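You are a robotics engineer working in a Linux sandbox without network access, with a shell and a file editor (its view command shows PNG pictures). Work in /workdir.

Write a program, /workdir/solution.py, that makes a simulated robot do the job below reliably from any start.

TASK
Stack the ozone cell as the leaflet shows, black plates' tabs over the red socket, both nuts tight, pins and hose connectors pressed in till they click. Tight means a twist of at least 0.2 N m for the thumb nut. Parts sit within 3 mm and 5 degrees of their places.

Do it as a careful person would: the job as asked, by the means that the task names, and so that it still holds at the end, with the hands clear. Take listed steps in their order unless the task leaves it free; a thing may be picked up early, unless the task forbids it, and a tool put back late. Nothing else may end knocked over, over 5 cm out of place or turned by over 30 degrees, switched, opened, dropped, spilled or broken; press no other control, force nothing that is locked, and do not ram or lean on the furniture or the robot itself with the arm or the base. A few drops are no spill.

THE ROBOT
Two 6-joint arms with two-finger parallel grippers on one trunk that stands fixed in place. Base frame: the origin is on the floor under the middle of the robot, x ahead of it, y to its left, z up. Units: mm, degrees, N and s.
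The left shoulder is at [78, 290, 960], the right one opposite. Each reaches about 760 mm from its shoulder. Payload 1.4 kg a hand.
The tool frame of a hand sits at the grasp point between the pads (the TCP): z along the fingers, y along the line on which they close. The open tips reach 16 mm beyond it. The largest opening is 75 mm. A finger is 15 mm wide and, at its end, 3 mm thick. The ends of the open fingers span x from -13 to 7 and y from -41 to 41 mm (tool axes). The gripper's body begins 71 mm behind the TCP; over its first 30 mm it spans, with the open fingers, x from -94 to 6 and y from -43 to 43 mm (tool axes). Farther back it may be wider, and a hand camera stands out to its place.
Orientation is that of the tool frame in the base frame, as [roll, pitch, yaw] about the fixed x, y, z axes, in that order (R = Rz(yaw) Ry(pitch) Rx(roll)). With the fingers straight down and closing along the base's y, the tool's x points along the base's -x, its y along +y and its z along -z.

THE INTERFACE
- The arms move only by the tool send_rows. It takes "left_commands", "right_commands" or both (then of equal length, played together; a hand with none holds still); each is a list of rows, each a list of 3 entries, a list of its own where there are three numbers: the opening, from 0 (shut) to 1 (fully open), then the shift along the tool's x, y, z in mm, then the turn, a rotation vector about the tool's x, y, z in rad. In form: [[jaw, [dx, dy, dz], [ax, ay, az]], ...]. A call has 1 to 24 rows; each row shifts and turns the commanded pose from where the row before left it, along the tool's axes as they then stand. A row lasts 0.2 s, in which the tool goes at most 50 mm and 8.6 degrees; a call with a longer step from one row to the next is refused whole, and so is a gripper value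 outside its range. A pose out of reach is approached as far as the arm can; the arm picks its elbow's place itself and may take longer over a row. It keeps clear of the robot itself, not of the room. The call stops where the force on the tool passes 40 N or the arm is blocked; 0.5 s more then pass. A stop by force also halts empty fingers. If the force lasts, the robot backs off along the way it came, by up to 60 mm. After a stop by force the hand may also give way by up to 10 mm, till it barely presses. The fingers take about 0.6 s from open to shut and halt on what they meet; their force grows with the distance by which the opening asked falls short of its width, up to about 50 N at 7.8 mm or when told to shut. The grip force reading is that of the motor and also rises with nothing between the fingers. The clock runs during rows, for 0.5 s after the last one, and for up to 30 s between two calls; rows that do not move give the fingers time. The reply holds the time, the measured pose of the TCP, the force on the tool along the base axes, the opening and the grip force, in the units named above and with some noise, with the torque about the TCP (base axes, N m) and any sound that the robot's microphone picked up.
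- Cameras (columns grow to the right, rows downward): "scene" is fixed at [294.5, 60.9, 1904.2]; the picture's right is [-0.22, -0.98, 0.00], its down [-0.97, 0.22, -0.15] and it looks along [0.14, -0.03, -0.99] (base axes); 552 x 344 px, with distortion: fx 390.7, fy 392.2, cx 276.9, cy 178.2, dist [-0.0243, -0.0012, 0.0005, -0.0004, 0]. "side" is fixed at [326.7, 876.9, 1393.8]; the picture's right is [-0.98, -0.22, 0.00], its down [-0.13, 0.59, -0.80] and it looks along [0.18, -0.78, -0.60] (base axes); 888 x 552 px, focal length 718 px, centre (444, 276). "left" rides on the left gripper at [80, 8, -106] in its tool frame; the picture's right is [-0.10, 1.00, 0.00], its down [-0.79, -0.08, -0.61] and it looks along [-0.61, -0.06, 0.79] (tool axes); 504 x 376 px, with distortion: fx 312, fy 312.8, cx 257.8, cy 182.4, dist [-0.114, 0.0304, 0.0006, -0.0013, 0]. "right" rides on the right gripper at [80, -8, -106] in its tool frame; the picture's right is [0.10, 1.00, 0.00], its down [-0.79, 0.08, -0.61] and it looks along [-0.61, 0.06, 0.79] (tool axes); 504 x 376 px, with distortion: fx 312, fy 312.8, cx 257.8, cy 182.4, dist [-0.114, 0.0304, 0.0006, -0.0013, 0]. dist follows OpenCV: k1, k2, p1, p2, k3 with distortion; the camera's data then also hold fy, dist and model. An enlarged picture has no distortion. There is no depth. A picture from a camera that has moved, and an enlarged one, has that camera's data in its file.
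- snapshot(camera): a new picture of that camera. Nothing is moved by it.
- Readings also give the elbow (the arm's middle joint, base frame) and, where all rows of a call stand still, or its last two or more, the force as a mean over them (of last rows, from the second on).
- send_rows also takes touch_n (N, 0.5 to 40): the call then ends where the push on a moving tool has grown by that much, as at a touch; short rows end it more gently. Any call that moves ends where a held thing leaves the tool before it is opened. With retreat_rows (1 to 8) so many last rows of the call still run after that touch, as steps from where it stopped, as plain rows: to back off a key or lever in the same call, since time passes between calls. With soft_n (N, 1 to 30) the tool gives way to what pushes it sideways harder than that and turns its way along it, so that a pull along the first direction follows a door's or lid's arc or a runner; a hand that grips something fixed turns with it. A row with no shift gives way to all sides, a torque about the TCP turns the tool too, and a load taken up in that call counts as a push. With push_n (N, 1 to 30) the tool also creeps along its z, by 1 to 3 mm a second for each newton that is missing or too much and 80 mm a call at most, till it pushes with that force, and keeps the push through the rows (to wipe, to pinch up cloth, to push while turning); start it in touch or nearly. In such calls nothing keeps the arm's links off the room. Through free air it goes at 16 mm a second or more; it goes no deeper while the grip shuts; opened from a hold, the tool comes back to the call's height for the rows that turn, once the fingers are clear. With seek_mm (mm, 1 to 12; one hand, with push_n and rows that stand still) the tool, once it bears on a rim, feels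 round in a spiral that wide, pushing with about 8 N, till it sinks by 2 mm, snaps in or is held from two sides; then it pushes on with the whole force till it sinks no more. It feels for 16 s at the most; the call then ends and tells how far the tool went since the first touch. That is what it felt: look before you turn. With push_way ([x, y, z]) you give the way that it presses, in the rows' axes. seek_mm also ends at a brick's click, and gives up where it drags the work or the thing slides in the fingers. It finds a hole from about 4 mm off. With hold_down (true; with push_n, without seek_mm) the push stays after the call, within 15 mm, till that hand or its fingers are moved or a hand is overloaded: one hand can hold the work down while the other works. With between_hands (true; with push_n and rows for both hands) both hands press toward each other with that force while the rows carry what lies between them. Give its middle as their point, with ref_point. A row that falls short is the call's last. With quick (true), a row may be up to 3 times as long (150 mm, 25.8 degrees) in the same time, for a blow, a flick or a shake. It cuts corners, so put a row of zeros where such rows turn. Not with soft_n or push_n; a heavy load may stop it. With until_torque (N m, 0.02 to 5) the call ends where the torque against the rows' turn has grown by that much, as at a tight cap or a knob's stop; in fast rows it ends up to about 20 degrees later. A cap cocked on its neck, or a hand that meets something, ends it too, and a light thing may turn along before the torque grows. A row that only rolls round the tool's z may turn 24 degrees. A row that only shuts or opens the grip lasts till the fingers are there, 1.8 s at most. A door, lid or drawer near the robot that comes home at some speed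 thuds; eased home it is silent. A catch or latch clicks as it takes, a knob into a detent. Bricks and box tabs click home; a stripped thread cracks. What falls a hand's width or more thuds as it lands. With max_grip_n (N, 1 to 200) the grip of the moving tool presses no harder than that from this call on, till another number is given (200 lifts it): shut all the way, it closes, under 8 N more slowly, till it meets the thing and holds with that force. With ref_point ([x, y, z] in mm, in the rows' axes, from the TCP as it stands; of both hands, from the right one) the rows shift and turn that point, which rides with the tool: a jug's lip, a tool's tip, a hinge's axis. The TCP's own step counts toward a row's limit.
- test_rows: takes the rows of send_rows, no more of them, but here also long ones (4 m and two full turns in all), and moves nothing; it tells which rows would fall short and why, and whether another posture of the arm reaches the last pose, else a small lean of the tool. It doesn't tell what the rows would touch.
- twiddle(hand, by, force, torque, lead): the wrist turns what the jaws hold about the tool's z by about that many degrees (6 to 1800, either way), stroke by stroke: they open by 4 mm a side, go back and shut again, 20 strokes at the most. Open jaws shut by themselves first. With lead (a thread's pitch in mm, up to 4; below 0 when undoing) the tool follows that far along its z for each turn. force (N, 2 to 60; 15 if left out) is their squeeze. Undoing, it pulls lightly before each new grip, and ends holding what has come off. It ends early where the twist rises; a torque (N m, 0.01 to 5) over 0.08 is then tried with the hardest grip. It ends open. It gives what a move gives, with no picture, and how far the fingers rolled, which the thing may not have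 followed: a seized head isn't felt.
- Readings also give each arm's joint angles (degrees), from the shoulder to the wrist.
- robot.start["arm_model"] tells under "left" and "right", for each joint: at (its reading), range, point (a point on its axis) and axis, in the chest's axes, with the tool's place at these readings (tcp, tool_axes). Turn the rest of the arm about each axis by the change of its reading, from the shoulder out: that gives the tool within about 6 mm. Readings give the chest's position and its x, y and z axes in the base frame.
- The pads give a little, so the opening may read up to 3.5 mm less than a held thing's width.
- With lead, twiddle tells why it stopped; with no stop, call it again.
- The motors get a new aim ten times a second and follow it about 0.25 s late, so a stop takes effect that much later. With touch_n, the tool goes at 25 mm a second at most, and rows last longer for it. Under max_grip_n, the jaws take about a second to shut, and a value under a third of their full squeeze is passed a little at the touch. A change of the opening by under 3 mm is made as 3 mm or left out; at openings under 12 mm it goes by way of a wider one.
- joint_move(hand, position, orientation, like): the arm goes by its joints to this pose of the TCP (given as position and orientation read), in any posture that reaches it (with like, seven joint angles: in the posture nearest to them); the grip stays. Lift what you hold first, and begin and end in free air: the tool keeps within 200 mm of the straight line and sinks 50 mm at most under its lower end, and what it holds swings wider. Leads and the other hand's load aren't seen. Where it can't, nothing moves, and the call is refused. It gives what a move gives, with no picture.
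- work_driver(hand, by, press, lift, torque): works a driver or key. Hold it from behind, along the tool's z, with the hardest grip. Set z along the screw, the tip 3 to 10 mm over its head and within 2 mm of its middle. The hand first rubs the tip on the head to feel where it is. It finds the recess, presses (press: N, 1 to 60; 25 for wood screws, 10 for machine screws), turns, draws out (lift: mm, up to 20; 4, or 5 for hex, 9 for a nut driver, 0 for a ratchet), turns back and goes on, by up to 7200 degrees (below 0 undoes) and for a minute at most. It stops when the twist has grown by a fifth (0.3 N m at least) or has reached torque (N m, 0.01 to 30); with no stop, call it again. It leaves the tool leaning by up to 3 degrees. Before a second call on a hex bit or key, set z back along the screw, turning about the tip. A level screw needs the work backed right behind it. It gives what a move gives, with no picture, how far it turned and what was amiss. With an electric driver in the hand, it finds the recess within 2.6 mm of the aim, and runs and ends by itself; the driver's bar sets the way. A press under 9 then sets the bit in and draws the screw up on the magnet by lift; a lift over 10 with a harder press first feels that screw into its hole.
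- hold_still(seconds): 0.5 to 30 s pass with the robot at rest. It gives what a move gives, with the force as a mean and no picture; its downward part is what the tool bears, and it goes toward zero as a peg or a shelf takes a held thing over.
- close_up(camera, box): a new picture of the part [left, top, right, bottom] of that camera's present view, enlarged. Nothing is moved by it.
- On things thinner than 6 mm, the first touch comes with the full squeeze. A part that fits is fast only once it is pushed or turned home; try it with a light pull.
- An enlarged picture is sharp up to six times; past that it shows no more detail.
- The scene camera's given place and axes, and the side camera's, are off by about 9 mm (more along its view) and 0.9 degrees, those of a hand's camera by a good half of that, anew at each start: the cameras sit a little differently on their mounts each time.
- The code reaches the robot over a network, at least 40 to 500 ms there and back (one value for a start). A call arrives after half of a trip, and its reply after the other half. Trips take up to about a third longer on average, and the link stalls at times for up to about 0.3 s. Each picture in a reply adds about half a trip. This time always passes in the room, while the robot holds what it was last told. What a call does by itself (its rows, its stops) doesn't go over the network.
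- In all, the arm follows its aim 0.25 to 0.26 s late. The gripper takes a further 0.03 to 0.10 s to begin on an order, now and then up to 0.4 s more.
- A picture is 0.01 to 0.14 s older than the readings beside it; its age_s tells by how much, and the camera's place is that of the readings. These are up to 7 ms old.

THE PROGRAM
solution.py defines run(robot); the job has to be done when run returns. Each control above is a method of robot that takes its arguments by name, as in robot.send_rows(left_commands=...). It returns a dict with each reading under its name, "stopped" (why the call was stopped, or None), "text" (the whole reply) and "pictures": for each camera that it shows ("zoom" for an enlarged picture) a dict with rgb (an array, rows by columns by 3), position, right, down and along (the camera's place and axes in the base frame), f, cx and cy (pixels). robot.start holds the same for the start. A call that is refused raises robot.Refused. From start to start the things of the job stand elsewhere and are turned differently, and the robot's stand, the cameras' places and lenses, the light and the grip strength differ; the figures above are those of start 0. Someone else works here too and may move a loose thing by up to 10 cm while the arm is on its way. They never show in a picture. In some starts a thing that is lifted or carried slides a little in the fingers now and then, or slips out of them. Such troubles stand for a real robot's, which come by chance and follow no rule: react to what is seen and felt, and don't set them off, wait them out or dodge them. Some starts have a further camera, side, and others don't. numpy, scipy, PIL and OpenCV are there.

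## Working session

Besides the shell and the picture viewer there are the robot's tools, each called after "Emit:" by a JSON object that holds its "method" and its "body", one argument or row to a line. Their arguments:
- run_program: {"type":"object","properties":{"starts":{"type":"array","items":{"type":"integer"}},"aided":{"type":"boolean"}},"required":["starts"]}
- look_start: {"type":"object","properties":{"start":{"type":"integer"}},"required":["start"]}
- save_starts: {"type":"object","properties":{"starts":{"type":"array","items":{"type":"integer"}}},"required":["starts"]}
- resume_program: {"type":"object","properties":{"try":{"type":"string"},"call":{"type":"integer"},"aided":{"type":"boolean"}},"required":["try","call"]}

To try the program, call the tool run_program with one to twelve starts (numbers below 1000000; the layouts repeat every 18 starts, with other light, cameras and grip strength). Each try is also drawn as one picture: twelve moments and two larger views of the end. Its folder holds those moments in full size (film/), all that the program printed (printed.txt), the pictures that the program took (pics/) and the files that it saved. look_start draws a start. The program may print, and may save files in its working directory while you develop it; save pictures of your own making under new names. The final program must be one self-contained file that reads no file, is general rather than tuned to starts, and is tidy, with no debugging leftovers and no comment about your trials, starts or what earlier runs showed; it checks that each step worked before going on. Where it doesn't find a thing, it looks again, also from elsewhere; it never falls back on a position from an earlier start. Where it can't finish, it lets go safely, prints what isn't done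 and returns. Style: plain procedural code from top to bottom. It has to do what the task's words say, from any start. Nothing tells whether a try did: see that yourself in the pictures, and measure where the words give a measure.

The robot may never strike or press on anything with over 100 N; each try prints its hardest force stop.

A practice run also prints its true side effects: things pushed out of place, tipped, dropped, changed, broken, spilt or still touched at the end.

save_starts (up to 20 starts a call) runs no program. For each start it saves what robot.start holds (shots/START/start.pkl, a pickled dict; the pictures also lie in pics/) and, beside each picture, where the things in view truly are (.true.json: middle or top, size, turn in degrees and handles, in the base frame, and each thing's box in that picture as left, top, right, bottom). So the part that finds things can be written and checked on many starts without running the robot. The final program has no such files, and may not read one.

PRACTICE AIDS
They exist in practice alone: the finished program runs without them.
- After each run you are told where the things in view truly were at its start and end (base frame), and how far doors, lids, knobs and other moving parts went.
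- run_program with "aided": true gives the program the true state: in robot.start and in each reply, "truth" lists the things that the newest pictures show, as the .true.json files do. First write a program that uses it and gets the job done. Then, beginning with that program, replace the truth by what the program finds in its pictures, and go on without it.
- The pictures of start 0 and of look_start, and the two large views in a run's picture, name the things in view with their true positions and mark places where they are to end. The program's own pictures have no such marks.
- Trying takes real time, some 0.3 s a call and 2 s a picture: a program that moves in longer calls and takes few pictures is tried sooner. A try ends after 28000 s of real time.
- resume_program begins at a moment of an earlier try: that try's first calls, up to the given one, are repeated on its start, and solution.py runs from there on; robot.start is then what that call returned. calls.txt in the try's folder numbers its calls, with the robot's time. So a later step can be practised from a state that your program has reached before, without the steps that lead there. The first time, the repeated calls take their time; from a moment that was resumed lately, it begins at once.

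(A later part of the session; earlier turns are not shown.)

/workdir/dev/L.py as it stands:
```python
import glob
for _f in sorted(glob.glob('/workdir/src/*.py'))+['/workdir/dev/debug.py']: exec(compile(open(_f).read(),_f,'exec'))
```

```bash
cd /workdir && cat src/20_models.py src/30_edges.py; cat tmp/ed.py tmp/lg.sh; cat dev/o7.py; cat tmp/o7s.sh; nproc
```

```text
# ---------------------------------------------------------------- shapes of the parts

def box(x0, x1, y0, y1, z0, z1, foot=True):
    return 'box', np.array([x0, y0, z0], float), np.array([x1, y1, z1], float), foot


def rod(x, r, z0, z1, foot=True, top=None):
    return 'rod', x, 0.0, r, z0, z1, foot, r if top is None else top


def ring(x, y, r, z):
    return 'ring', x, y, r, z


def frame(x0, x1, y0, y1, z):
    return 'frame', x0, x1, y0, y1, z


FLAT = ('gasket', 'black plate', 'grey plate', 'end plate')
PINS = ('red pin', 'black pin')
PLUGS = PINS + ('connector',)
THICK = dict(zip(FLAT, (5.0, 2.0, 2.0, 12.0)))
STUD_X, SOCKET_X, PORT_X = 62.0, 98.5, 20.0
FEET, BED_Z, STUD_Z, SOCKET_Z = 4.0, 24.0, 94.5, 22.0

PLATE = ([box(-75, 75, -26, 26, 0, 2), box(74, 109, -12, 12, 0, 2), ring(SOCKET_X, 0, 5, 2)]
         + [ring(x, 0, 4, 2) for x in (-STUD_X, STUD_X)]
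         + [ring(x, y, 3, 2) for x in (-36, -12, 12, 36) for y in (-8, 8)])
PIN = [rod(0, 1.8, 0, 2.5, top=3), rod(0, 3, 2.5, 58, False), rod(0, 6, 58, 59.5, top=7.5), rod(0, 7.5, 59.5, 80, False),
       rod(0, 7.5, 80, 82, False, 5.5)]
SHAPE = {
    'gasket': [box(-75, 75, -26, 26, 0, 5), frame(-46, 46, -16, 16, 5),
               ring(STUD_X, 0, 4, 5), ring(-STUD_X, 0, 4, 5)],
    'black plate': PLATE,
    'grey plate': PLATE,
    'end plate': [box(-75, 75, -26, 26, 0, 12)]
    + [s for k in (-1, 1) for s in (ring(k * STUD_X, 0, 4, 12), rod(k * PORT_X, 9, 12, 18),
                                    ring(k * PORT_X, 0, 4.3, 18))],
    'base': [box(-119.4, 119.4, -49.7, 49.7, 0, 10), box(-75, 75, -26, 26, 10, BED_Z)]
    + [s for k in (-1, 1) for s in (rod(k * STUD_X, 3, BED_Z, 77), rod(k * STUD_X, 3, 77, 93, False),
                                    rod(k * STUD_X, 3, 93, STUD_Z, False, 2), rod(k * SOCKET_X, 10, 10, SOCKET_Z),
                                    ring(k * SOCKET_X, 0, 3.2, SOCKET_Z),
                                    frame(k * SOCKET_X - 18, k * SOCKET_X + 18, 29, 43, 10.2))],
    'bush': [rod(0, 8.8, 0, 9.9), ring(0, 0, 3.6, 10)],
    'nut': [rod(0, 8, 0, 5.2), rod(0, 13, 5.2, 15.3), rod(0, 13, 15.3, 16, False, 12.4), ring(0, 0, 3.2, 16)],
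    'red pin': PIN,
    'black pin': PIN,
    'connector': [rod(0, 3, 0, 1.3, top=4), rod(0, 4, 1.3, 14, False), rod(0, 7, 14, 15, top=8), rod(0, 8, 15, 31, False),
                  rod(0, 8, 31, 32, False, 7), rod(0, 5, 32, 37.2, False), rod(0, 5.6, 37.2, 42.3, top=4.6),
                  rod(0, 5.6, 42.3, 47.5, top=4.6), ring(0, 0, 3, 47.5)],
    'stack': [box(-75, 75, -26, 26, 0, 75), box(-109, 109, -12, 12, 0, 52)],
    'holder': [box(-100, 100, -22.5, 22.5, 0, 35)],
    'rack': [box(-59, 59, -156, 156, 0, 5), box(-59, -49, -156, 156, 5, 17), box(49, 59, -156, 156, 5, 17)],
    'small rack': [box(-59, 59, -32, 32, 0, 5), box(-59, -49, -32, 32, 5, 17), box(49, 59, -32, 32, 5, 17)],
}

# Corners of a finger: x, thickness outward from the pad, z.
FINGER = np.array([[6, 0, 16], [7.4, 1.9, 14.6], [8.3, 6.4, -13.5], [7.6, 24.9, -55],
                   [-8.7, 0, 16.8], [-36.3, 0, -30]])
FINGER_EDGES = [(0, 1), (1, 2), (2, 3), (0, 4), (4, 5)]


def finger(points, side, width):
    return np.asarray(points, float) * [1, side, 1] + [0, side * width / 2, 0]


def segment(a, b, step):
    a, b = np.array(a, float), np.array(b, float)
    n = max(1, int(norm(b - a) / step))
    return a + np.outer((np.arange(n) + 0.5) / n, b - a), np.tile(unit(b - a), (n, 1))


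def circle(x, y, r, z, step):
    n = max(12, int(3 * np.pi * r / step))
    a = np.arange(n) * 2 * np.pi / n
    return (np.c_[x + r * np.cos(a), y + r * np.sin(a), np.full(n, z)],
            np.c_[-np.sin(a), np.cos(a), np.zeros(n)])


def hidden(shape, eye, P, grow=-0.3):
    """Which of the points P lie behind the shape's solids as seen from the eye."""
    d = P - eye
    d = np.where(np.abs(d) < 1e-9, 1e-9, d)
    end = 1 - 0.6 / norm(d, axis=1)
    out = np.zeros(len(P), bool)
    for s in shape:
        if s[0] == 'part':
            back = inv(s[2])
            out |= hidden(s[1], apply(back, eye), apply(back, P), grow)
            continue
        if s[0] == 'box':
            a, b = (s[1] - grow - eye) / d, (s[2] + grow - eye) / d
            t0, t1 = np.minimum(a, b).max(1), np.maximum(a, b).min(1)
        elif s[0] == 'rod':
            o = eye[:2] - s[1:3]
            A, B = (d[:, :2] ** 2).sum(1), d[:, :2] @ o
            root = np.sqrt(np.maximum(B * B - A * (o @ o - (min(s[3], s[7]) + grow) ** 2), 0))
            a, b = (s[4] - grow - eye[2]) / d[:, 2], (s[5] + grow - eye[2]) / d[:, 2]
            t0 = np.maximum((-B - root) / A, np.minimum(a, b))
            t1 = np.minimum((-B + root) / A, np.maximum(a, b))
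        else:
            continue
        out |= (t0 < t1) & (t0 < end) & (t1 > 0)
    return out


def outline(shape, eye, step):
    """Points and tangents along those edges of a shape that the eye sees."""
    E = []
    for s in shape:
        if s[0] == 'part':
            P, t = outline(s[1], apply(inv(s[2]), eye), step)
            E.append((apply(s[2], P), t @ s[2][:3, :3].T))
        elif s[0] == 'line':
            E.append(segment(s[1], s[2], step))
        elif s[0] == 'ring':
            E.append(circle(*s[1:], step))
        elif s[0] == 'frame':
            _, x0, x1, y0, y1, z = s
            c = [(x0, y0, z), (x1, y0, z), (x1, y1, z), (x0, y1, z)]
            E += [segment(c[i - 1], c[i], step) for i in range(4)]
        elif s[0] == 'box':
            (x0, y0, z0), (x1, y1, z1) = s[1], s[2]
            c = [(x0, y0), (x1, y0), (x1, y1), (x0, y1)]
            faces = [eye[1] < y0, eye[0] > x1, eye[1] > y1, eye[0] < x0]
            for i in range(4):
                a, b = c[i], c[(i + 1) % 4]
                E.append(segment((*a, z1), (*b, z1), step))
                if faces[i] and s[3]:
                    E.append(segment((*a, z0), (*b, z0), step))
                if (faces[i] or faces[i - 1]) and z1 - z0 > 6:
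                    E.append(segment((*a, z0), (*a, z1), step))
        else:
            _, x, y, r0, z0, z1, foot, r1 = s
            for r, z, cap in [(r1, z1, eye[2] > z1)] + [(r0, z0, eye[2] < z0)] * foot:
                P, t = circle(x, y, r, z, step)
                m = cap | (((eye[:2] - P[:, :2]) * (P[:, :2] - [x, y])).sum(1) > 0)
                E.append((P[m], t[m]))
            o = eye[:2] - [x, y]
            graze = (r0 + (r1 - r0) * (eye[2] - z0) / (z1 - z0)) / max(norm(o), 1e-6)
            if abs(graze) < 0.95:
                for a in np.arctan2(o[1], o[0]) + np.array([1, -1]) * np.arccos(graze):
                    E.append(segment([x, y, z0] + r0 * heading(a), [x, y, z1] + r1 * heading(a), step))
    P, t = (np.concatenate(a) for a in zip(*E))
    m = ~hidden(shape, eye, P)
    return P[m], t[m]
# ---------------------------------------------------------------- fitting shapes to pictures

def given_pose(pic):
    return pose(np.array([pic['right'], pic['down'], pic['along']]).T, pic['position'])


def pixels(pic, c):
    """Pixel coordinates of points given in the camera's axes."""
    x = c[..., :2] / np.maximum(c[..., 2:], 1e-3)
    if 'dist' in pic:
        k1, k2, p1, p2, k3 = pic['dist']
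        a, b = np.clip(x[..., 0], -3, 3), np.clip(x[..., 1], -3, 3)
        r2 = a * a + b * b
        g = 1 + np.minimum(r2, 2) * (k1 + np.minimum(r2, 2) * (k2 + np.minimum(r2, 2) * k3))
        x = np.stack([a * g + 2 * p1 * a * b + p2 * (r2 + 2 * a * a),
                      b * g + p1 * (r2 + 2 * b * b) + 2 * p2 * a * b], -1)
    return x * [pic['f'], pic.get('fy', pic['f'])] + [pic['cx'] - 0.5, pic['cy'] - 0.5]


def sample(image, uv):
    uv = uv.astype(np.float32)
    return cv2.remap(image, uv[..., 0], uv[..., 1], cv2.INTER_LINEAR)


def gradients(rgb, blur=0.8):
    im = cv2.GaussianBlur(16 * np.sqrt(rgb.astype(np.float32) + 8), (0, 0), blur)
    return cv2.Sobel(im, cv2.CV_32F, 1, 0, scale=1 / 8), cv2.Sobel(im, cv2.CV_32F, 0, 1, scale=1 / 8)


def prepared(pic):
    pic = dict(pic, free=np.ones(pic['rgb'].shape[:2], np.uint8), screens=[])
    pic['gx'], pic['gy'] = gradients(pic['rgb'])
    return pic


def edge_points(pic, shape, T, spacing=4):
    """The shape's unhidden edge points at pose T in the camera, with their pixels and normals."""
    step = max(0.4, spacing * norm(T[:3, 3]) / pic['f'])
    P, t = outline(shape, inv(T)[:3, 3], step)
    c = apply(T, P)
    uv = pixels(pic, c)
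    d = pixels(pic, c + 0.1 * t @ T[:3, :3].T) - uv
    n = np.c_[d[:, 1], -d[:, 0]] / (norm(d, axis=1, keepdims=True) + 1e-9)
    h, w = pic['free'].shape
    m = (c[:, 2] > 20) & (uv > 2).all(1) & (uv[:, 0] < w - 3) & (uv[:, 1] < h - 3)
    m[m] = pic['free'][uv[m, 1].round().astype(int), uv[m, 0].round().astype(int)] > 0
    for other, U in pic['screens']:
        m &= ~hidden(other, inv(U)[:3, 3], apply(inv(U), c), grow=1.0)
    return P[m], uv[m], n[m]


def nearest_edges(pic, uv, n, span):
    """Offset along each normal to the likeliest edge within span pixels, and its weight."""
    s = np.arange(-span - 1, span + 1.01, 0.5)
    X = uv[:, None] + s[None, :, None] * n[:, None]
    gx, gy = sample(pic['gx'], X), sample(pic['gy'], X)
    a, b = n[:, 0, None, None], n[:, 1, None, None]
    g = norm(gx * a + gy * b, axis=2)
    mid = g[:, 1:-1]
    peak = (mid >= g[:, :-2]) & (mid > g[:, 2:]) & (mid > 2) & (g > 1.5 * norm(gx * b - gy * a, axis=2))[:, 1:-1]
    score = peak * np.sqrt(mid) * np.exp(-0.5 * (s[1:-1] / (0.6 * span)) ** 2)
    i, j = np.arange(len(uv)), score.argmax(1) + 1
    before, top, after = g[i, j - 1], g[i, j], g[i, j + 1]
    offset = s[j] + 0.25 * np.clip((before - after) / np.minimum(before - 2 * top + after, -1e-6), -1, 1)
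    return offset, np.where(score.max(1) > 0, np.minimum(1, top / 8), 0)


def fit(pic, shape, T, prior, spans=(6, 4, 3, 2, 1.5, 1.5), T0=None):
    """Pull the shape onto the picture's edges.

    prior holds standard deviations (or an information matrix) about T0 in the shape's axes.
    Gives the pose, the share of edge points that match, their number and the information.
    """
    T0 = T if T0 is None else T0
    W = prior if np.ndim(prior) == 2 else np.diag(1 / np.square(prior))
    for span in spans:
        P, uv, n = edge_points(pic, shape, T)
        if len(P) < 8:
            return T, 0.0, 0, np.zeros((6, 6))
        offset, weight = nearest_edges(pic, uv, n, span)
        goal = (uv * n).sum(1) + offset
        for _ in range(3):
            u = (pixels(pic, apply(T, P)) * n).sum(1)
            J = np.array([((pixels(pic, apply(nudged(T, e), P)) * n).sum(1) - u) / e.sum()
                          for e in np.diag([0.01] * 3 + [1e-4] * 3)]).T
            r = goal - u
            w = weight / (1 + (r / (0.3 * span)) ** 2) ** 2
            H = (J.T * w) @ J
            T = nudged(T, np.linalg.solve(H + W, (J.T * w) @ r - W @ twist(inv(T0) @ T)))
    return T, float(((np.abs(r) < 1) & (weight > 0.25)).mean()), len(P), H


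def edge_maps(gx, gy, free, blur):
    """For eight directions, how clearly an edge of that direction runs near each pixel."""
    maps = []
    for a in np.arange(8) * np.pi / 8:
        g = norm(gx * np.cos(a) + gy * np.sin(a), axis=2) - norm(gy * np.cos(a) - gx * np.sin(a), axis=2)
        g = np.maximum(g - 0.5, 0)
        g = cv2.dilate((g / (g + 5) * free).astype(np.float32), np.ones((2 * blur - 1, 2 * blur - 1), np.uint8))
        maps.append(cv2.GaussianBlur(g, (0, 0), 0.6 * blur))
    return np.array(maps)


def search(pic, shape, T, shift, turn=0, blur=2, axes=(0, 1), about=2):
    """Slide the shape along two of its axes and turn it about one; gives the pose that fits best."""
    if ('maps', blur) not in pic:
        pic['maps', blur] = edge_maps(pic['gx'], pic['gy'], pic['free'], blur)
    maps = pic['maps', blur]
    h, w = maps.shape[1:]
    step = 1.3 * blur * norm(T[:3, 3]) / pic['f']
    lines = [np.arange(-(s // step), s // step + 1) * step for s in np.broadcast_to(shift, 2)]
    G = np.zeros((len(lines[0]) * len(lines[1]), 3))
    G[:, axes] = np.array(np.meshgrid(*lines)).reshape(2, -1).T
    best = (T, 0.0)
    for a in np.arange(-turn, turn + 0.1, 2.0):
        R = rotm(np.eye(3)[about] * rad(a))
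        P, uv, n = edge_points(pic, shape, T @ pose(R), 7)
        if len(P) < 8:
            continue
        way = np.round(np.arctan2(n[:, 1], n[:, 0]) * 8 / np.pi).astype(int) % 8
        U = pixels(pic, apply(T @ pose(R), P)[None] + (G @ T[:3, :3].T)[:, None]).round().astype(int)
        score = maps[way[None], U[..., 1].clip(0, h - 1), U[..., 0].clip(0, w - 1)].mean(1)
        if score.max() > best[1]:
            best = (T @ pose(R, G[score.argmax()]), score.max())
    return best


def fit_mount(pic, mount, width):
    """Where the hand's camera truly sits, from the outline of the open fingers."""
    shape = [('line', *finger(FINGER[[a, b]], side, width)) for side in (-1, 1) for a, b in FINGER_EDGES]
    T0 = inv(mount)
    best = (0.0, mount)
    for depth in sorted(range(-27, 28, 3), key=abs):
        along = pose(p=shifted(T0, [0, 0, depth])[:3, 3])
        turned = [('line', T0[:3, :3] @ s[1], T0[:3, :3] @ s[2]) for s in shape]
        U = search(pic, turned, along, 20)[0] @ pose(T0[:3, :3])
        U, share, _, _ = fit(pic, shape, U, [8, 8, 8, 0.004, 0.004, 0.004], T0=T0)
        if share > best[0]:
            best = (share, inv(U))
        if share > 0.75:
            break
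    return best[1], best[0]
def sub(f,a,b,n=1):
    f='/workdir/'+f; s=open(f).read(); assert a in s,(f,a); open(f,'w').write(s.replace(a,b) if n==0 else s.replace(a,b,n))
def between(f,a,b,new):
    f='/workdir/'+f; s=open(f).read(); i=s.index(a); j=s.index(b,i+1) if b else len(s); open(f,'w').write(s[:i]+new+s[j:])
#!/bin/bash
# condensed log
grep -vE "^[0-9]+ (base|learn|at|  at|held|lifted) " /workdir/runs/$1/log.txt | sed -E 's/ <p[0-9]+>//' | cut -c1-${2:-150}
exec(open('/workdir/dev/o6.py').read().split("if __name__=='__main__':\n  for s in SS:\n    t0")[0])
def loadw(s):
    a,b,c=pickle.load(open(f'/workdir/tmp/w{s}.pkl','rb')); S.clear(); S.update(a); THINGS[:]=b; ARM.update(c)
    for t in THINGS: t['shape']=SHAPE[t['kind']]; t['home']=t['T']; t['doubtful']=False; t['failed']=[]
OUT=[]
def carry_out(t,m):
    OUT.append('%s(%d,%d)'%(t['kind'][:3],*t['T'][:2,3])+desc(t,m))
    t['T']=shifted(t['T'],m['shift']) if 'hook' in m else m['spot']['T']
    if m.get('final'): t['state']='set'
def do(step):
    OUT.clear(); kind,slot=STEPS[step]
    try: bring(step)
    except Trouble as e:
        if not things(kind,state='loose'): return kind+' MISSING FAIL'
        t=things(kind,state='loose')[0]; OUT.append('%s(%d,%d) FAIL %s'%(kind[:3],*t['T'][:2,3],e)); t.update(T=goal_of(kind,slot,level_for(step))['T'],state='set')
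    return ' '.join(OUT)
if __name__=='__main__':
  for s in SS:
    loadw(s); t0=time.time(); OUT.clear(); fetch_from_behind(); R=['PRE '+' '.join(OUT)]*bool(OUT)+[do(k) for k in range(len(STEPS))]
    print('==',s,'%.0fs'%(time.time()-t0),' | '.join(R),flush=True)
cat /workdir/tmp/o7a.txt /workdir/tmp/o7b.txt | python3 -c "
import sys
for l in sys.stdin:
    p=l.strip().split(' | ')
    if l.startswith('=='): print(' '.join(p[0].split()[1:3]),'rel',l.count('@'),'drag',l.count('drag'),'; '.join(x for x in p if any(k in x for k in '$1'.split(','))))
    elif 'Error' in l: print(l[:150])"
2
```

```bash
cd /workdir && cat dev/t3.py | head -50; grep -v "base" runs/043_start58/log.txt | tail -20 | cut -c1-200; awk '/move 17 connector/{f=1} f' runs/042_start61/log.txt | grep -vE "^[0-9]+ (base|near)" | cut -c1-170 | tail -60
```

```text
def run(robot):
    import re
    begin(robot)
    hand='right'
    park('left')
    play(hand,[rad([10,20,90,60,0,0])]*2)
    out=[]
    for z in (748,800,870):
      for y in (-300,-200,-130,-60,0,60,130):
        for roll in (-105,-70,-35,0,35,70,105):
          for lean in (-30,0,30):
            if z>750 and (lean or y in(-300,-130,130)): continue
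            Ts=[]
            for x in range(380,179,-10):
                p=np.array([x,y,z],float); way=bearing(hand,p)
                Ts.append(pose(downward(way+rad(roll),rad(lean),way),p))
            q=inverse(hand,np.array(Ts)); ok=((q>JOINT_LOW)&(q<JOINT_HIGH)).all(1)
            if not ok[0]: continue
            Ts=Ts[:ok.argmin() if not ok.all() else None]
            path=[forward(hand,ARM[hand]['q']+(q[0]-ARM[hand]['q'])*s) for s in (0.33,0.66)]
            poses=[ARM[hand]['sent']]+path+Ts
            moves=[twist(inv(a)@b) for a,b in zip(poses,poses[1:])]
            rows=[[1.0,m[:3].tolist(),m[3:].tolist()] for m in moves]
            t=robot.test_rows(**{hand+'_commands':rows})['text']
            m=re.search(r'short: row (\d+)',t)
            out.append((z,y,roll,lean,np.array(Ts),int(m.group(1))-3 if m else None,t[:200]))
    pickle.dump(out,open('body.pkl','wb'))
    print(len(out))
1052 move 17 connector [654.5 -202. 746.8] r[w10 -5/-30>-5/0 d0]@356,-106,748
1058 look connector (0.63 345 0.74) [654.3 -202.7 746.8] <p1058>
1065 down 1.30 [1.9 0.2 1.3] (-2.10 0.00 3.30)
1072 held connector (0.70 0.74) 474 [5.7 0.5 1.6 -0.5 2.1 -0.7] 8.40
1079 move 17 connector [362.4 -108.8 748. ] r[w16 45/0>-45/0 d0]
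1085 look connector (0.61 261 1.75) [364.2 -113.1 748. ] <p1085>
1089 down 1.01 [-0.2 -0.6 1. ] (-2.30 0.60 7.20)
1098 held connector (0.62 0.63) 359 [-0.2 0.5 -1.3 0.1 0.2 0.3] 14.3
1099 over [-23.2 -1.3 107.3] tilt[0.6 -0.1] F[-1.2 0.5 -1.3] 
1105 TROUBLE the arm does not come to rest where it should
1111 held connector (0.64 0.65) 269 [-0.9 0.1 1.3 0.3 -0.4 0.2] 14.3
1133 inspect connector (0.51 0.29 0.47 0.23) [340. 60.2 748. ] [0.7 -0.7 -0. ] <p1133>
1133 move 17 connector [396.4 -83.9 748. ] r[w16 45/0>-45/0 d0]
1143 look connector (0.62 271 2.01) [395.1 -86.8 747.8] <p1143>
1145 down 0.25 [-1.5 -0.7 0.2] (-0.90 -2.10 4.30)
1154 held connector (0.51 0.52) 335 [0.2 0.5 0.6 -0.3 0.5 0.1] 14.3
1155 over [-22.9 -1.4 104.9] tilt[0.4 0. ] F[2.5 -0.2 -0.1] 
1158 land 0 0.00 0.00 0.28 [-19.7 -0.7 73.4] tilt[0. 0.5] F[-0.4 0.9 1.3] 14.3
1159 push 3 [-20.4 0.1 68.4] tilt[0.3 0.4] F[-1.6 -0.2 2.1]
1160 push 6 [-20.4 1.1 65.9] tilt[0.3 0.2] F[0.2 0.4 7.2]
1161 push 8 [-20.2 1.4 61.6] tilt[0.3 -0. ] F[-0.9 2.2 8.2]
1162 push 0 [-20.8 -0.4 64.3] tilt[0.6 0.7] F[-3.1 0.7 -0. ]
1163 push 6 [-20.6 0.5 62.5] tilt[0.3 0.4] F[0.3 -1.3 5.1]
1164 push 10 [-20.8 1.5 61.3] tilt[0.5 -0.4] F[-1.5 1.6 9. ]
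1165 push 12 [-21.4 1.5 59.5] tilt[0.5 -0.1] F[0.2 0.3 13. ]
1166 TEXT heard: snap
1166 push 14 [-21.1 2.7 55.1] tilt[0.7 -0.2] F[-1.1 1.5 14.9]
1167 push 0 [-22.3 -1.5 58.8] tilt[1. 1.4] F[0.2 1. 1.5]
1169 left True [498.1 20.3 804.7] 
1169 CK 17 clock 3113.5 real 3179grep: runs/043_start58/log.txt: No such file or directory
```

```bash
cd /workdir && cat dev/c1.py; for s in 54 62 63 65 66 67 68 71; do echo == $s; awk '/CK 15/{f=1} f' runs/042_start$s/log.txt | grep -E " (land|left|press|TROUBLE) |push 0" | cut -c1-130; done
```

```text
exec(open('/workdir/dev/L.py').read())
import re,sys,os
rng=np.random.default_rng(0); tiles=[]
cases=[]
for f in sorted(glob.glob('runs/04[02]_start*/log.txt')):
    seen=set()
    for l in open(f):
        m=re.match(r'(\d+) inspect connector \((.*?)\) \[(.*?)\].*<(p\d+)>',l)
        if m:
            key=tuple((np.array(m.group(3).split(),float)/15).round())
            if key not in seen: seen.add(key); cases.append((os.path.dirname(f),m.group(4),max(map(float,m.group(2).split()))))
cases+=[('runs/042_start61','p1039',0),('runs/042_start66','p1170',0),('runs/042_start66','p1081',0),('runs/042_start67','p1004',0)]
for run,name,old in cases:
    d=pickle.load(open(f'{run}/{name}.pkl','rb')); C=d['C']; free=d['free']; pic=prepared(d); pic['free']=free
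    camera_of=lambda p:(C,None); motion_of=lambda t:None
    THINGS[:]=[{'kind':k,'shape':SHAPE[k],'T':C@T,'state':'loose'} for k,T in d['things']]
    t=min(things('connector'),key=lambda t:norm(pixels(pic,apply(inv(C),middle_of('connector',t['T'])))-[252,188]))
    T0=t['T']; t['T']=shifted(T0,rng.normal(size=3)*[3,3,5])
    t0=time.time(); T=connector_pose(pic,t); U,share,n,H=fit(pic,t['shape'],inv(C)@T,[12,12,12,.35,.35,.01])
    dm=middle_of('connector',T)-middle_of('connector',T0); ang=deg(np.arccos(np.clip(T[:3,2]@T0[:3,2],-1,1)))
    flag=norm(dm)>4 or ang>6 or share<0.5
    if flag: print(run[5:],name,'old',old,'new %.2f'%share,dm,'%.0f'%ang,middle_of('connector',T),T[:3,2],len(blue_patch(pic,t)),'%.1fs'%(time.time()-t0))
    if flag:
        pic['screens']=[]; im=draw(pic,[(t['shape'],inv(C)@T,(0,255,0))],1); P=blue_patch(pic,t)[::7]; im[P[:,1],P[:,0]]=(0,0,255)
        cv2.putText(im,run[5:]+name,(5,15),0,.5,(0,255,255)); tiles.append(im)
print(len(cases),len(tiles))
tiles+=[tiles[0]*0]*(-len(tiles)%4)
cv2.imwrite('tmp/a.png',np.vstack([np.hstack(tiles[i:i+4]) for i in range(0,len(tiles),4)][:4]))
== 54
948 TROUBLE the fingers do not get down beside the connector
978 land 0 0.00 0.00 0.07 [20.3 0.2 74.1] tilt[0.1 0.7] F[-1.4 0.3 0.7] 14.4
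988 land 1 0.25 0.00 0.40 [21.3 -0.6 75.6] tilt[-0. 0.9] F[-0.7 0.2 2.2] 14.4
999 land 2 -0.50 0.75 0.68 [20.8 0.6 75.3] tilt[-0.1 0.7] F[-1.6 1. 1.2] 14.4
1008 land 3 -1.00 1.00 0.19 [19.7 0.4 75.3] tilt[-0.2 0.7] F[-0.8 -0.4 1.7] 14.4
1021 land 4 0.00 -1.25 1.26 [19.6 -0.8 72.6] tilt[0.4 0.3] F[-2. 1.5 1.5] 14.4
1028 left False [553.9 117.6 807.5] 
1028 press connector 31.1 l[w12 20/0>20/0 d0]
1049 push 0 [21.4 -0.3 58. ] tilt[0.3 0.8] F[0.2 1.4 0.9]
1051 left True [553.5 117.9 804.5] 
1098 land 0 0.00 0.00 0.28 [-19.3 0.4 73. ] tilt[0. 0.5] F[-0.4 -0.8 1.2] 14.4
1102 push 0 [-19.2 0.3 65.7] tilt[-0.1 1. ] F[-2.9 2.5 1.3]
1106 left False [551.9 76.8 807.4] 
1106 press connector 33.0 l[w12 25/0>25/0 d0]
1130 left False [551.6 77.3 807.4] 
1130 TROUBLE the connector has not clicked
1141 press connector 33.0 l[w12 25/0>25/0 d0]
1157 push 0 [-20.4 -2.6 57.9] tilt[0.4 0.6] F[1.2 3.7 1.1]
1159 left True [551.7 77.1 804.4] 
== 62
862 land 0 0.00 0.00 0.33 [19.7 0. 73.3] tilt[0.4 0.4] F[-0.6 -0.3 0.2] 14.4
866 push 0 [19.5 -1. 64.2] tilt[0.6 1. ] F[-2.5 1.1 1.4]
871 push 0 [17.7 -3. 61.8] tilt[0.7 1.7] F[-1.5 1.3 0.5]
873 left False [447.8 112.5 808.3] 
873 press connector 3.02 l[w12 5/0>5/0 d0]
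889 push 0 [19.3 -1.2 59.7] tilt[0.1 0.5] F[-0.7 -1.3 3.3]
891 left True [447. 112.9 805.3] 
918 land 0 0.00 0.00 0.76 [-20.9 0.9 73.2] tilt[0.6 0.4] F[1. -0.6 1.1] 14.2
922 push 0 [-21.5 1.3 72.7] tilt[0.7 1.2] F[-2. 0.1 0.5]
929 land 1 0.25 -0.25 0.39 [-21.3 0.1 72.4] tilt[0.9 0.4] F[-2.5 -0.2 1.1] 14.2
933 push 0 [-21.8 -0.3 72.3] tilt[0.6 1.3] F[-2.6 1.1 1. ]
937 land 2 0.50 -0.25 0.30 [-20.4 -0.2 72.7] tilt[0.5 0.3] F[-3.2 1.8 1.2] 14.2
941 push 0 [-20.8 -1.3 63.6] tilt[0.5 1.5] F[-3.6 0.6 1.6]
946 push 0 [-22.9 -3.5 62. ] tilt[1.9 2.5] F[-3.4 2.1 1.8]
948 left False [447.4 72.6 808.3] 
948 press connector 3.02 l[w12 5/0>5/0 d0]
968 push 0 [-21.4 -0.5 58.9] tilt[0. 0.4] F[-0.9 0.1 3. ]
970 left True [447.2 72.8 805.3] 
== 63
1010 land 0 0.00 0.00 0.23 [19.2 1.8 73. ] tilt[1.2 0.1] F[-5.3 1.6 1.5] 14.4
1014 push 0 [17.6 2.1 74.1] tilt[0.9 1.3] F[-1.9 1. 0.6]
1021 land 1 0.00 0.00 0.18 [20.5 0.8 73.5] tilt[1. 0.] F[-4.4 0.7 0.3] 14.4
1025 push 0 [21.6 1.3 67.3] tilt[-0.2 -0.5] F[-4. 0.6 0.5]
1030 push 0 [21. -0.2 68.9] tilt[0.7 1.8] F[1.4 0.7 2.2]
1032 left False [495.1 54.9 808. ] 
1032 press connector 25.8 l[w12 20/0>20/0 d0]
1052 push 0 [19.5 -1.5 57.2] tilt[0.3 -0.3] F[0.8 0.5 2.6]
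1054 left True [494.3 55.5 804.9] 
1104 land 0 0.00 0.00 0.27 [-17.8 1.4 72.8] tilt[-0.2 0.2] F[2.7 2.1 1.2] 14.2
1108 push 0 [-18. 1.5 73.2] tilt[0.3 0.5] F[-0.1 -0.5 -0.5]
1118 land 1 0.00 0.00 0.18 [-18.8 0.6 73.1] tilt[0. 0.2] F[0.6 1.6 0.6] 14.2
1122 push 0 [-19.2 0.1 66.6] tilt[0.3 -0.1] F[-1. 2.3 0.8]
1127 push 0 [-19.3 0.4 61.5] tilt[-0.4 0.1] F[0.6 0.5 2.8]
1129 left True [494.2 14.5 804.9] 
== 65
884 land 0 0.00 0.00 0.29 [20.1 0.7 74.4] tilt[-0.1 0.1] F[-0.9 -0.5 1. ] 14.4
888 push 0 [20.1 1.1 68.3] tilt[-0. 0.2] F[-0.3 -0.3 2.1]
892 left False [458.7 168.6 807.6] 
892 press connector 3.01 l[w12 5/0>5/0 d0]
911 push 0 [21. -0.9 57.2] tilt[0.2 -0.1] F[-0.2 -2.3 3.3]
913 left True [457.7 168.6 804.6] 
970 land 0 0.00 0.00 0.45 [-19.8 1.6 74. ] tilt[-0.1 0.1] F[-0.1 0.4 1. ] 14.2
974 push 0 [-20.9 1.6 72. ] tilt[0.6 0.9] F[-2.7 0.8 1. ]
979 land 1 0.00 0.00 0.35 [-19.5 1.1 72.7] tilt[0.2 0.2] F[-2.5 1.2 0.7] 14.2
983 push 0 [-19.6 0.6 66.6] tilt[0.3 1.1] F[-1.8 0.8 1. ]
988 push 0 [-20.1 -0.1 65.2] tilt[0.4 1.5] F[1.3 1.3 2.9]
990 left False [457.3 128. 807.7] 
990 press connector 3.03 l[w12 5/0>5/0 d0]
1009 push 0 [-18.3 -0.1 57. ] tilt[0.2 -0. ] F[-0.1 1. 2.4]
1011 left True [456.8 128.2 804.7] 
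== 66
1042 land 0 0.00 0.00 0.69 [20.9 -0.3 74. ] tilt[-0.2 0.2] F[-0.1 -0.8 0.8] 14.8
1046 push 0 [20.5 -1.7 70. ] tilt[-0. 0.2] F[-1.3 0.7 2.4]
1050 left False [497.8 103.3 807.6] 
1050 press connector 3.11 l[w12 5/0>5/0 d0]
1071 push 0 [21.9 -0.6 57.2] tilt[0.4 0.3] F[0.3 -0.7 2.7]
1073 left True [497.5 102.9 804.6] 
1081 TROUBLE the connector is not where it was
1154 land 0 0.00 0.00 1.72 [-19. -0.3 70.2] tilt[0.1 -0. ] F[0.3 0.7 0.6] 14.0
1158 push 0 [-19.1 -0.9 61.1] tilt[0. 0.6] F[1.5 1.4 3.5]
1163 push 0 [-19.1 -1. 58.3] tilt[-0. 1.] F[-0.1 3.4 4.4]
1165 left False [497.9 63.1 807.6] 
1165 press connector 4.60 l[w12 0/0>0/0 d0]
1170 TROUBLE the connector is not where it was
== 67
899 land 0 0.00 0.00 0.35 [19.6 -0.5 73.6] tilt[-0. 0.8] F[-2.1 1.8 2.6] 14.6
903 push 0 [19.1 -0.6 73.7] tilt[-0.3 1.3] F[-2.4 1.9 1.1]
908 land 1 0.25 0.25 0.30 [21. -1. 75.4] tilt[-0.1 1. ] F[-0.9 0.3 2.2] 14.6
912 push 0 [21.3 -1.7 75.7] tilt[-0.1 1.3] F[-0.3 1.1 0.5]
920 land 2 -0.25 1.00 1.32 [20. 0.2 74. ] tilt[-0.2 0.9] F[0.1 0. 0.8] 14.6
924 push 0 [19.8 0.4 67. ] tilt[0. 1.] F[-2. 1.6 2.5]
929 left False [505. 163.9 807.6] 
929 press connector 5.70 l[w12 0/0>0/0 d0]
950 push 0 [20.3 1.8 57.1] tilt[0.2 1.2] F[-2.3 -1.2 8.8]
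952 left True [505. 164.2 804.6] 
952 TROUBLE no connector can be reached
1004 TROUBLE the connector is not where it was
1031 TROUBLE the connector is not where it was
1074 land 0 0.00 0.00 2.67 [-18.1 0.8 75.6] tilt[-0.3 0.7] F[0.1 0.3 0.8] 14.4
1078 push 0 [-18.1 0.8 74.4] tilt[-0.2 1.2] F[-2.8 2.1 1.2]
1088 land 1 0.00 0.00 2.76 [-18.3 0.3 75.1] tilt[-0.3 0.7] F[-0.5 -0.4 1.3] 14.4
1092 push 0 [-17.5 1.2 74.9] tilt[-0.4 0.9] F[-0.4 1.6 1.7]
1100 land 2 0.00 0.00 2.53 [-17.6 0.2 75.2] tilt[-0.6 0.7] F[0.3 0.2 1.9] 14.4
1104 push 0 [-17.2 -0.3 75. ] tilt[-0.4 1.4] F[-0.7 1.3 1.6]
1111 TROUBLE the arm does not come to rest where it should
1159 TROUBLE the arm does not come to rest where it should
1211 land 0 0.00 0.00 0.66 [-19.4 0.2 74.2] tilt[0.2 0.4] F[-1.1 -0. 0.5] 14.2
1215 push 0 [-19.2 -0.5 72.5] tilt[0.6 2. ] F[-1.6 -0.3 0.6]
1225 land 1 -0.25 -0.25 1.22 [-18. -0.5 75.3] tilt[-0.3 0.6] F[-1.2 0.7 0.4] 14.2
1229 push 0 [-18.6 -2.6 75.1] tilt[0.6 2.3] F[-2.6 1.2 0.7]
1237 land 2 -0.25 -0.25 2.04 [-19.3 -0. 74.9] tilt[0.2 0.5] F[-3.2 1. -0.8] 14.2
1241 push 0 [-20.6 -1.5 67.2] tilt[0.8 2.1] F[1.6 -1. 1.1]
1247 left False [503.9 123.7 807.5] 
1247 press connector 7.07 l[w12 -1/0>-1/0 d0]
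1264 push 0 [-20.4 0. 61.1] tilt[-0.2 0.8] F[-0.1 -0.4 4.1]
1266 left True [504.1 123.5 804.5] 
== 68
937 land 0 0.00 0.00 0.35 [19.9 1.6 72.1] tilt[0.8 0.6] F[-1.6 -0.1 1.7] 14.4
941 push 0 [19.5 2.3 72.4] tilt[1. 1.7] F[-1. 0.1 0.9]
947 land 1 0.00 -0.25 0.23 [20.3 1. 73.5] tilt[0.4 0.1] F[-3.2 1. 0.5] 14.4
951 push 0 [21. 0.4 66.1] tilt[0.2 1.3] F[-2.4 0.8 0.2]
956 push 0 [20.5 0. 66.2] tilt[0.6 1.9] F[0.4 1.4 2. ]
958 left False [498.9 66. 807.1] 
958 press connector 15.7 l[w12 -5/0>-5/0 d0]
977 push 0 [20.4 1.4 58.3] tilt[0.1 0.4] F[1.1 2.2 2.7]
979 left True [498.9 66. 804.1] 
1028 land 0 0.00 0.00 0.28 [-19.2 0.6 73. ] tilt[-0.1 0. ] F[1. 0.9 1. ] 14.1
1032 push 0 [-20. 0.2 65.7] tilt[0.2 0.1] F[-0.1 0.8 2.9]
1037 push 0 [-19.7 -0.2 60.2] tilt[-0.6 1.3] F[-0.8 2.4 2.6]
1039 left True [498.5 25.8 804.1] 
== 71
891 land 0 0.00 0.00 0.28 [20.5 -0.7 76.3] tilt[-0.1 0.7] F[-0.6 2.3 2.2] 14.6
895 push 0 [19.9 -1.1 70.7] tilt[0.1 0.1] F[-0.9 0.4 2.2]
899 left False [502.6 57.6 807.5] 
899 press connector 21.4 l[w12 -5/0>-5/0 d0]
918 push 0 [20.7 0.6 57.3] tilt[0.6 0.2] F[-0.4 0.8 3.2]
920 left True [502.2 56.9 804.6] 
947 land 0 0.00 0.00 0.11 [-20.9 1.3 72.9] tilt[1. 0.] F[-3.9 1.6 1.7] 14.4
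951 push 0 [-21.5 1.8 72.9] tilt[0.3 1.1] F[-3.3 0.3 1.1]
957 land 1 0.00 0.00 0.37 [-20. 1.2 75.1] tilt[0.7 0.5] F[-2.2 1.2 1.8] 14.4
961 push 0 [-19. -0.2 66.5] tilt[-0.6 1.1] F[0.5 -1.4 1.4]
966 push 0 [-20.1 -1.1 65.2] tilt[1.6 1.6] F[3.7 -0.2 0.9]
968 left False [501.6 16.7 807.6] 
968 press connector 27.0 l[w12 20/0>20/0 d0]
986 push 0 [-19.1 -1.4 56.4] tilt[0.4 0. ] F[0.4 1.9 1.5]
988 left True [501.5 16.8 804.5] 
```

```bash
cd /workdir && ls runs | tail -16; awk '/CK 15/{f=1} f' runs/042_start61/log.txt | grep -vE "^[0-9]+ (near)" | cut -c1-150 | head -120 | grep -vE "push [1-9]"
```

```text
041_start43
041_start48
042_start54
042_start55
042_start56
042_start58
042_start61
042_start62
042_start63
042_start65
042_start66
042_start67
042_start68
042_start71
043_start58
044_start58
892 CK 15 clock 2403.2 real 2338
898 inspect connector (0.71 0.36 0.64 0.31) [291.6 -352.4 747.9] [0.6 -0.8 -0. ] <p898>
904 inspect connector (0.45 0.21 0.46 0.12) [654.9 -202.3 747.1] [-0.5 0.9 -0. ] <p904>
904 move 16 connector [291.7 -352.3 747.9] r[w16 -35/0>55/0 d0]
910 look connector (0.54 399 3.18) [289. -351.4 747.9] <p910>
912 down 0.72 [1.2 -2. 0.7] (-0.30 0.60 0.50)
920 base (end plate base) (1.00 66 0.43) [-1.1 0.4 -0.1 -2.3 -3.4 1.7] <p920>
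921 held connector (0.57 0.58) 454 [-0.6 0.3 0.7 -0.4 1.7 0.1] 14.7
922 over [18.7 -1.8 106.5] tilt[0.5 0.6] F[0.9 -2.3 0.2] 
925 land 0 0.00 0.00 0.35 [20.9 -0.7 75.6] tilt[-0. 0.4] F[-0.8 1.5 1.1] 14.7
929 push 0 [19.5 -1.2 76. ] tilt[0.3 0.3] F[0.2 0.5 -0.8]
930 base (end plate) (1.00 115 4.30) [-1. 0.5 -0.2 -2.2 -3.4 1.3] <p930>
931 held connector (0.56 0.57) 274 [-0.4 0. 0.4 -0. -0.3 -0. ] 14.7
931 at [21. -1.2 75.3] tilt[0.1 0.6] F[0.2 0.5 -0.8]
939 land 1 0.00 0.00 0.70 [20. -1. 74.9] tilt[0.1 0.4] F[-0.5 2.1 2.2] 14.7
943 push 0 [20.2 -1.2 75. ] tilt[-0.2 0.6] F[-1.2 2.7 0.8]
943 at [20.1 -1.1 75.2] tilt[-0.2 0.6] F[-1.2 2.7 0.8]
950 land 2 -1.00 0.25 0.36 [18.6 -0.6 75. ] tilt[0.2 0.4] F[-0.1 -0.5 1. ] 14.7
954 push 0 [19.1 -0.5 75.2] tilt[-0.8 0.3] F[-0.1 -0.8 1.1]
954 at [19.1 -0.5 75.2] tilt[-0.8 0.3] F[-0.1 -0.8 1.1]
957 land 3 0.75 0.50 0.21 [20.4 0.5 75.2] tilt[0.1 0.3] F[-0.3 1.4 1.5] 14.7
961 push 0 [20.3 -0.2 76.5] tilt[0.3 0.4] F[-0.9 1.7 -0.6]
962 base (end plate) (0.99 108 2.03) [-1. 0.5 -0.2 -2.2 -3.3 1.2] <p962>
963 held connector (0.52 0.54) 344 [-2.5 0.2 3.1 -0.4 -0.2 -0.1] 14.7
963 at [24.2 0.2 75.7] tilt[0.4 0.4] F[-0.9 1.7 -0.6]
968 land 4 0.00 0.00 0.43 [20.6 -0. 74.4] tilt[0.1 0.3] F[-1.8 0.5 2. ] 14.7
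972 push 0 [20.9 -0.8 74.7] tilt[0. 0.6] F[-0.7 1.2 -0. ]
972 at [20.9 -0.8 75. ] tilt[-0.1 0.6] F[-0.7 1.2 -0. ]
979 land 5 -1.25 0.00 0.21 [18.8 -0.3 74.5] tilt[0.1 0.1] F[-1.5 1.2 1.9] 14.7
983 push 0 [19.7 -0.4 74.5] tilt[-0.2 0.2] F[-1.5 1.5 0.4]
983 at [19.7 -0.4 74.8] tilt[-0.2 0.2] F[-1.5 1.5 0.4]
986 land 6 0.25 -1.00 0.25 [20.7 -1.3 74.6] tilt[0.1 0.3] F[-2.3 2.9 1.6] 14.7
990 push 0 [21.3 -2.5 74.8] tilt[-0.1 0.3] F[-0.9 1.3 1.4]
991 base (end plate) (0.93 129 0.78) [-1. 0.5 -0.2 -2.2 -3.3 1.2] <p991>
992 held connector (0.58 0.58) 279 [-0.8 0.1 1.1 -0. -0.8 -0.2] 14.7
992 at [23.2 -2.6 75.4] tilt[-0.9 0.6] F[-0.9 1.3 1.4]
1000 land 7 -1.00 0.00 0.94 [19.8 -1.3 75.3] tilt[0.2 0.5] F[-0.7 -0.1 1.7] 14.7
1004 push 0 [19.9 -2.3 75.1] tilt[-0.1 0.4] F[-1. 1.3 2. ]
1004 at [19.9 -2.3 75.2] tilt[-0.2 0.4] F[-1. 1.3 2. ]
1012 land 8 -1.25 0.25 0.64 [19.4 -0.6 75.5] tilt[0.1 0.4] F[-1.2 1.5 1.1] 14.7
1016 push 0 [19.9 0.5 75.1] tilt[-0.3 -0.2] F[0.2 2.4 1.1]
1016 at [19.9 0.5 75.1] tilt[-0.3 -0.2] F[0.2 2.4 1.1]
1019 land 9 -2.25 0.00 0.17 [17.7 0.2 74.8] tilt[0. 0.1] F[-1.3 0.6 1.1] 14.5
1023 push 0 [17.2 0.9 69.4] tilt[0.1 0.1] F[-1.3 1.3 1. ]
1028 push 0 [16.9 0.8 69.2] tilt[-0.2 -0.3] F[-0.5 2.3 1.5]
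1030 left False [498.7 59.9 807.7] 
1030 press connector 25.5 l[w12 20/0>20/0 d0]
1039 look connector (0.63 272 4.46) [498.7 59.9 807.7] <p1039>
1039 TROUBLE the connector is not where it was
1052 CK 16 clock 2797.9 real 2926
1052 move 17 connector [654.5 -202. 746.8] r[w10 -5/-30>-5/0 d0]@356,-106,748
1058 look connector (0.63 345 0.74) [654.3 -202.7 746.8] <p1058>
1065 down 1.30 [1.9 0.2 1.3] (-2.10 0.00 3.30)
1071 base () (0.63 345 0.74) [-1. 0.3 -0.2 -2.3 -3.6 1.6] <p1071>
1072 held connector (0.70 0.74) 474 [5.7 0.5 1.6 -0.5 2.1 -0.7] 8.40
1079 move 17 connector [362.4 -108.8 748. ] r[w16 45/0>-45/0 d0]
1085 look connector (0.61 261 1.75) [364.2 -113.1 748. ] <p1085>
1089 down 1.01 [-0.2 -0.6 1. ] (-2.30 0.60 7.20)
1097 base (end plate base) (0.91 167 3.20) [-1.2 1. 0.1 -2.4 -3.5 1.7] <p1097>
1098 held connector (0.62 0.63) 359 [-0.2 0.5 -1.3 0.1 0.2 0.3] 14.3
1099 over [-23.2 -1.3 107.3] tilt[0.6 -0.1] F[-1.2 0.5 -1.3] 
1105 TROUBLE the arm does not come to rest where it should
1110 base (base) (0.52 279 1.96) [-0.9 0.4 -0. -2.2 -3.8 1.3] <p1110>
1111 held connector (0.64 0.65) 269 [-0.9 0.1 1.3 0.3 -0.4 0.2] 14.3
1133 inspect connector (0.51 0.29 0.47 0.23) [340. 60.2 748. ] [0.7 -0.7 -0. ] <p1133>
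1133 move 17 connector [396.4 -83.9 748. ] r[w16 45/0>-45/0 d0]
1143 look connector (0.62 271 2.01) [395.1 -86.8 747.8] <p1143>
1145 down 0.25 [-1.5 -0.7 0.2] (-0.90 -2.10 4.30)
1153 base (end plate base) (0.92 165 2.59) [-1.2 1.1 0.1 -2.6 -3.6 1.8] <p1153>
1154 held connector (0.51 0.52) 335 [0.2 0.5 0.6 -0.3 0.5 0.1] 14.3
1155 over [-22.9 -1.4 104.9] tilt[0.4 0. ] F[2.5 -0.2 -0.1] 
1158 land 0 0.00 0.00 0.28 [-19.7 -0.7 73.4] tilt[0. 0.5] F[-0.4 0.9 1.3] 14.3
1162 push 0 [-20.8 -0.4 64.3] tilt[0.6 0.7] F[-3.1 0.7 -0. ]
1166 TEXT heard: snap
1167 push 0 [-22.3 -1.5 58.8] tilt[1. 1.4] F[0.2 1. 1.5]
1169 left True [498.1 20.3 804.7] 
1169 CK 17 clock 3113.5 real 3179
```

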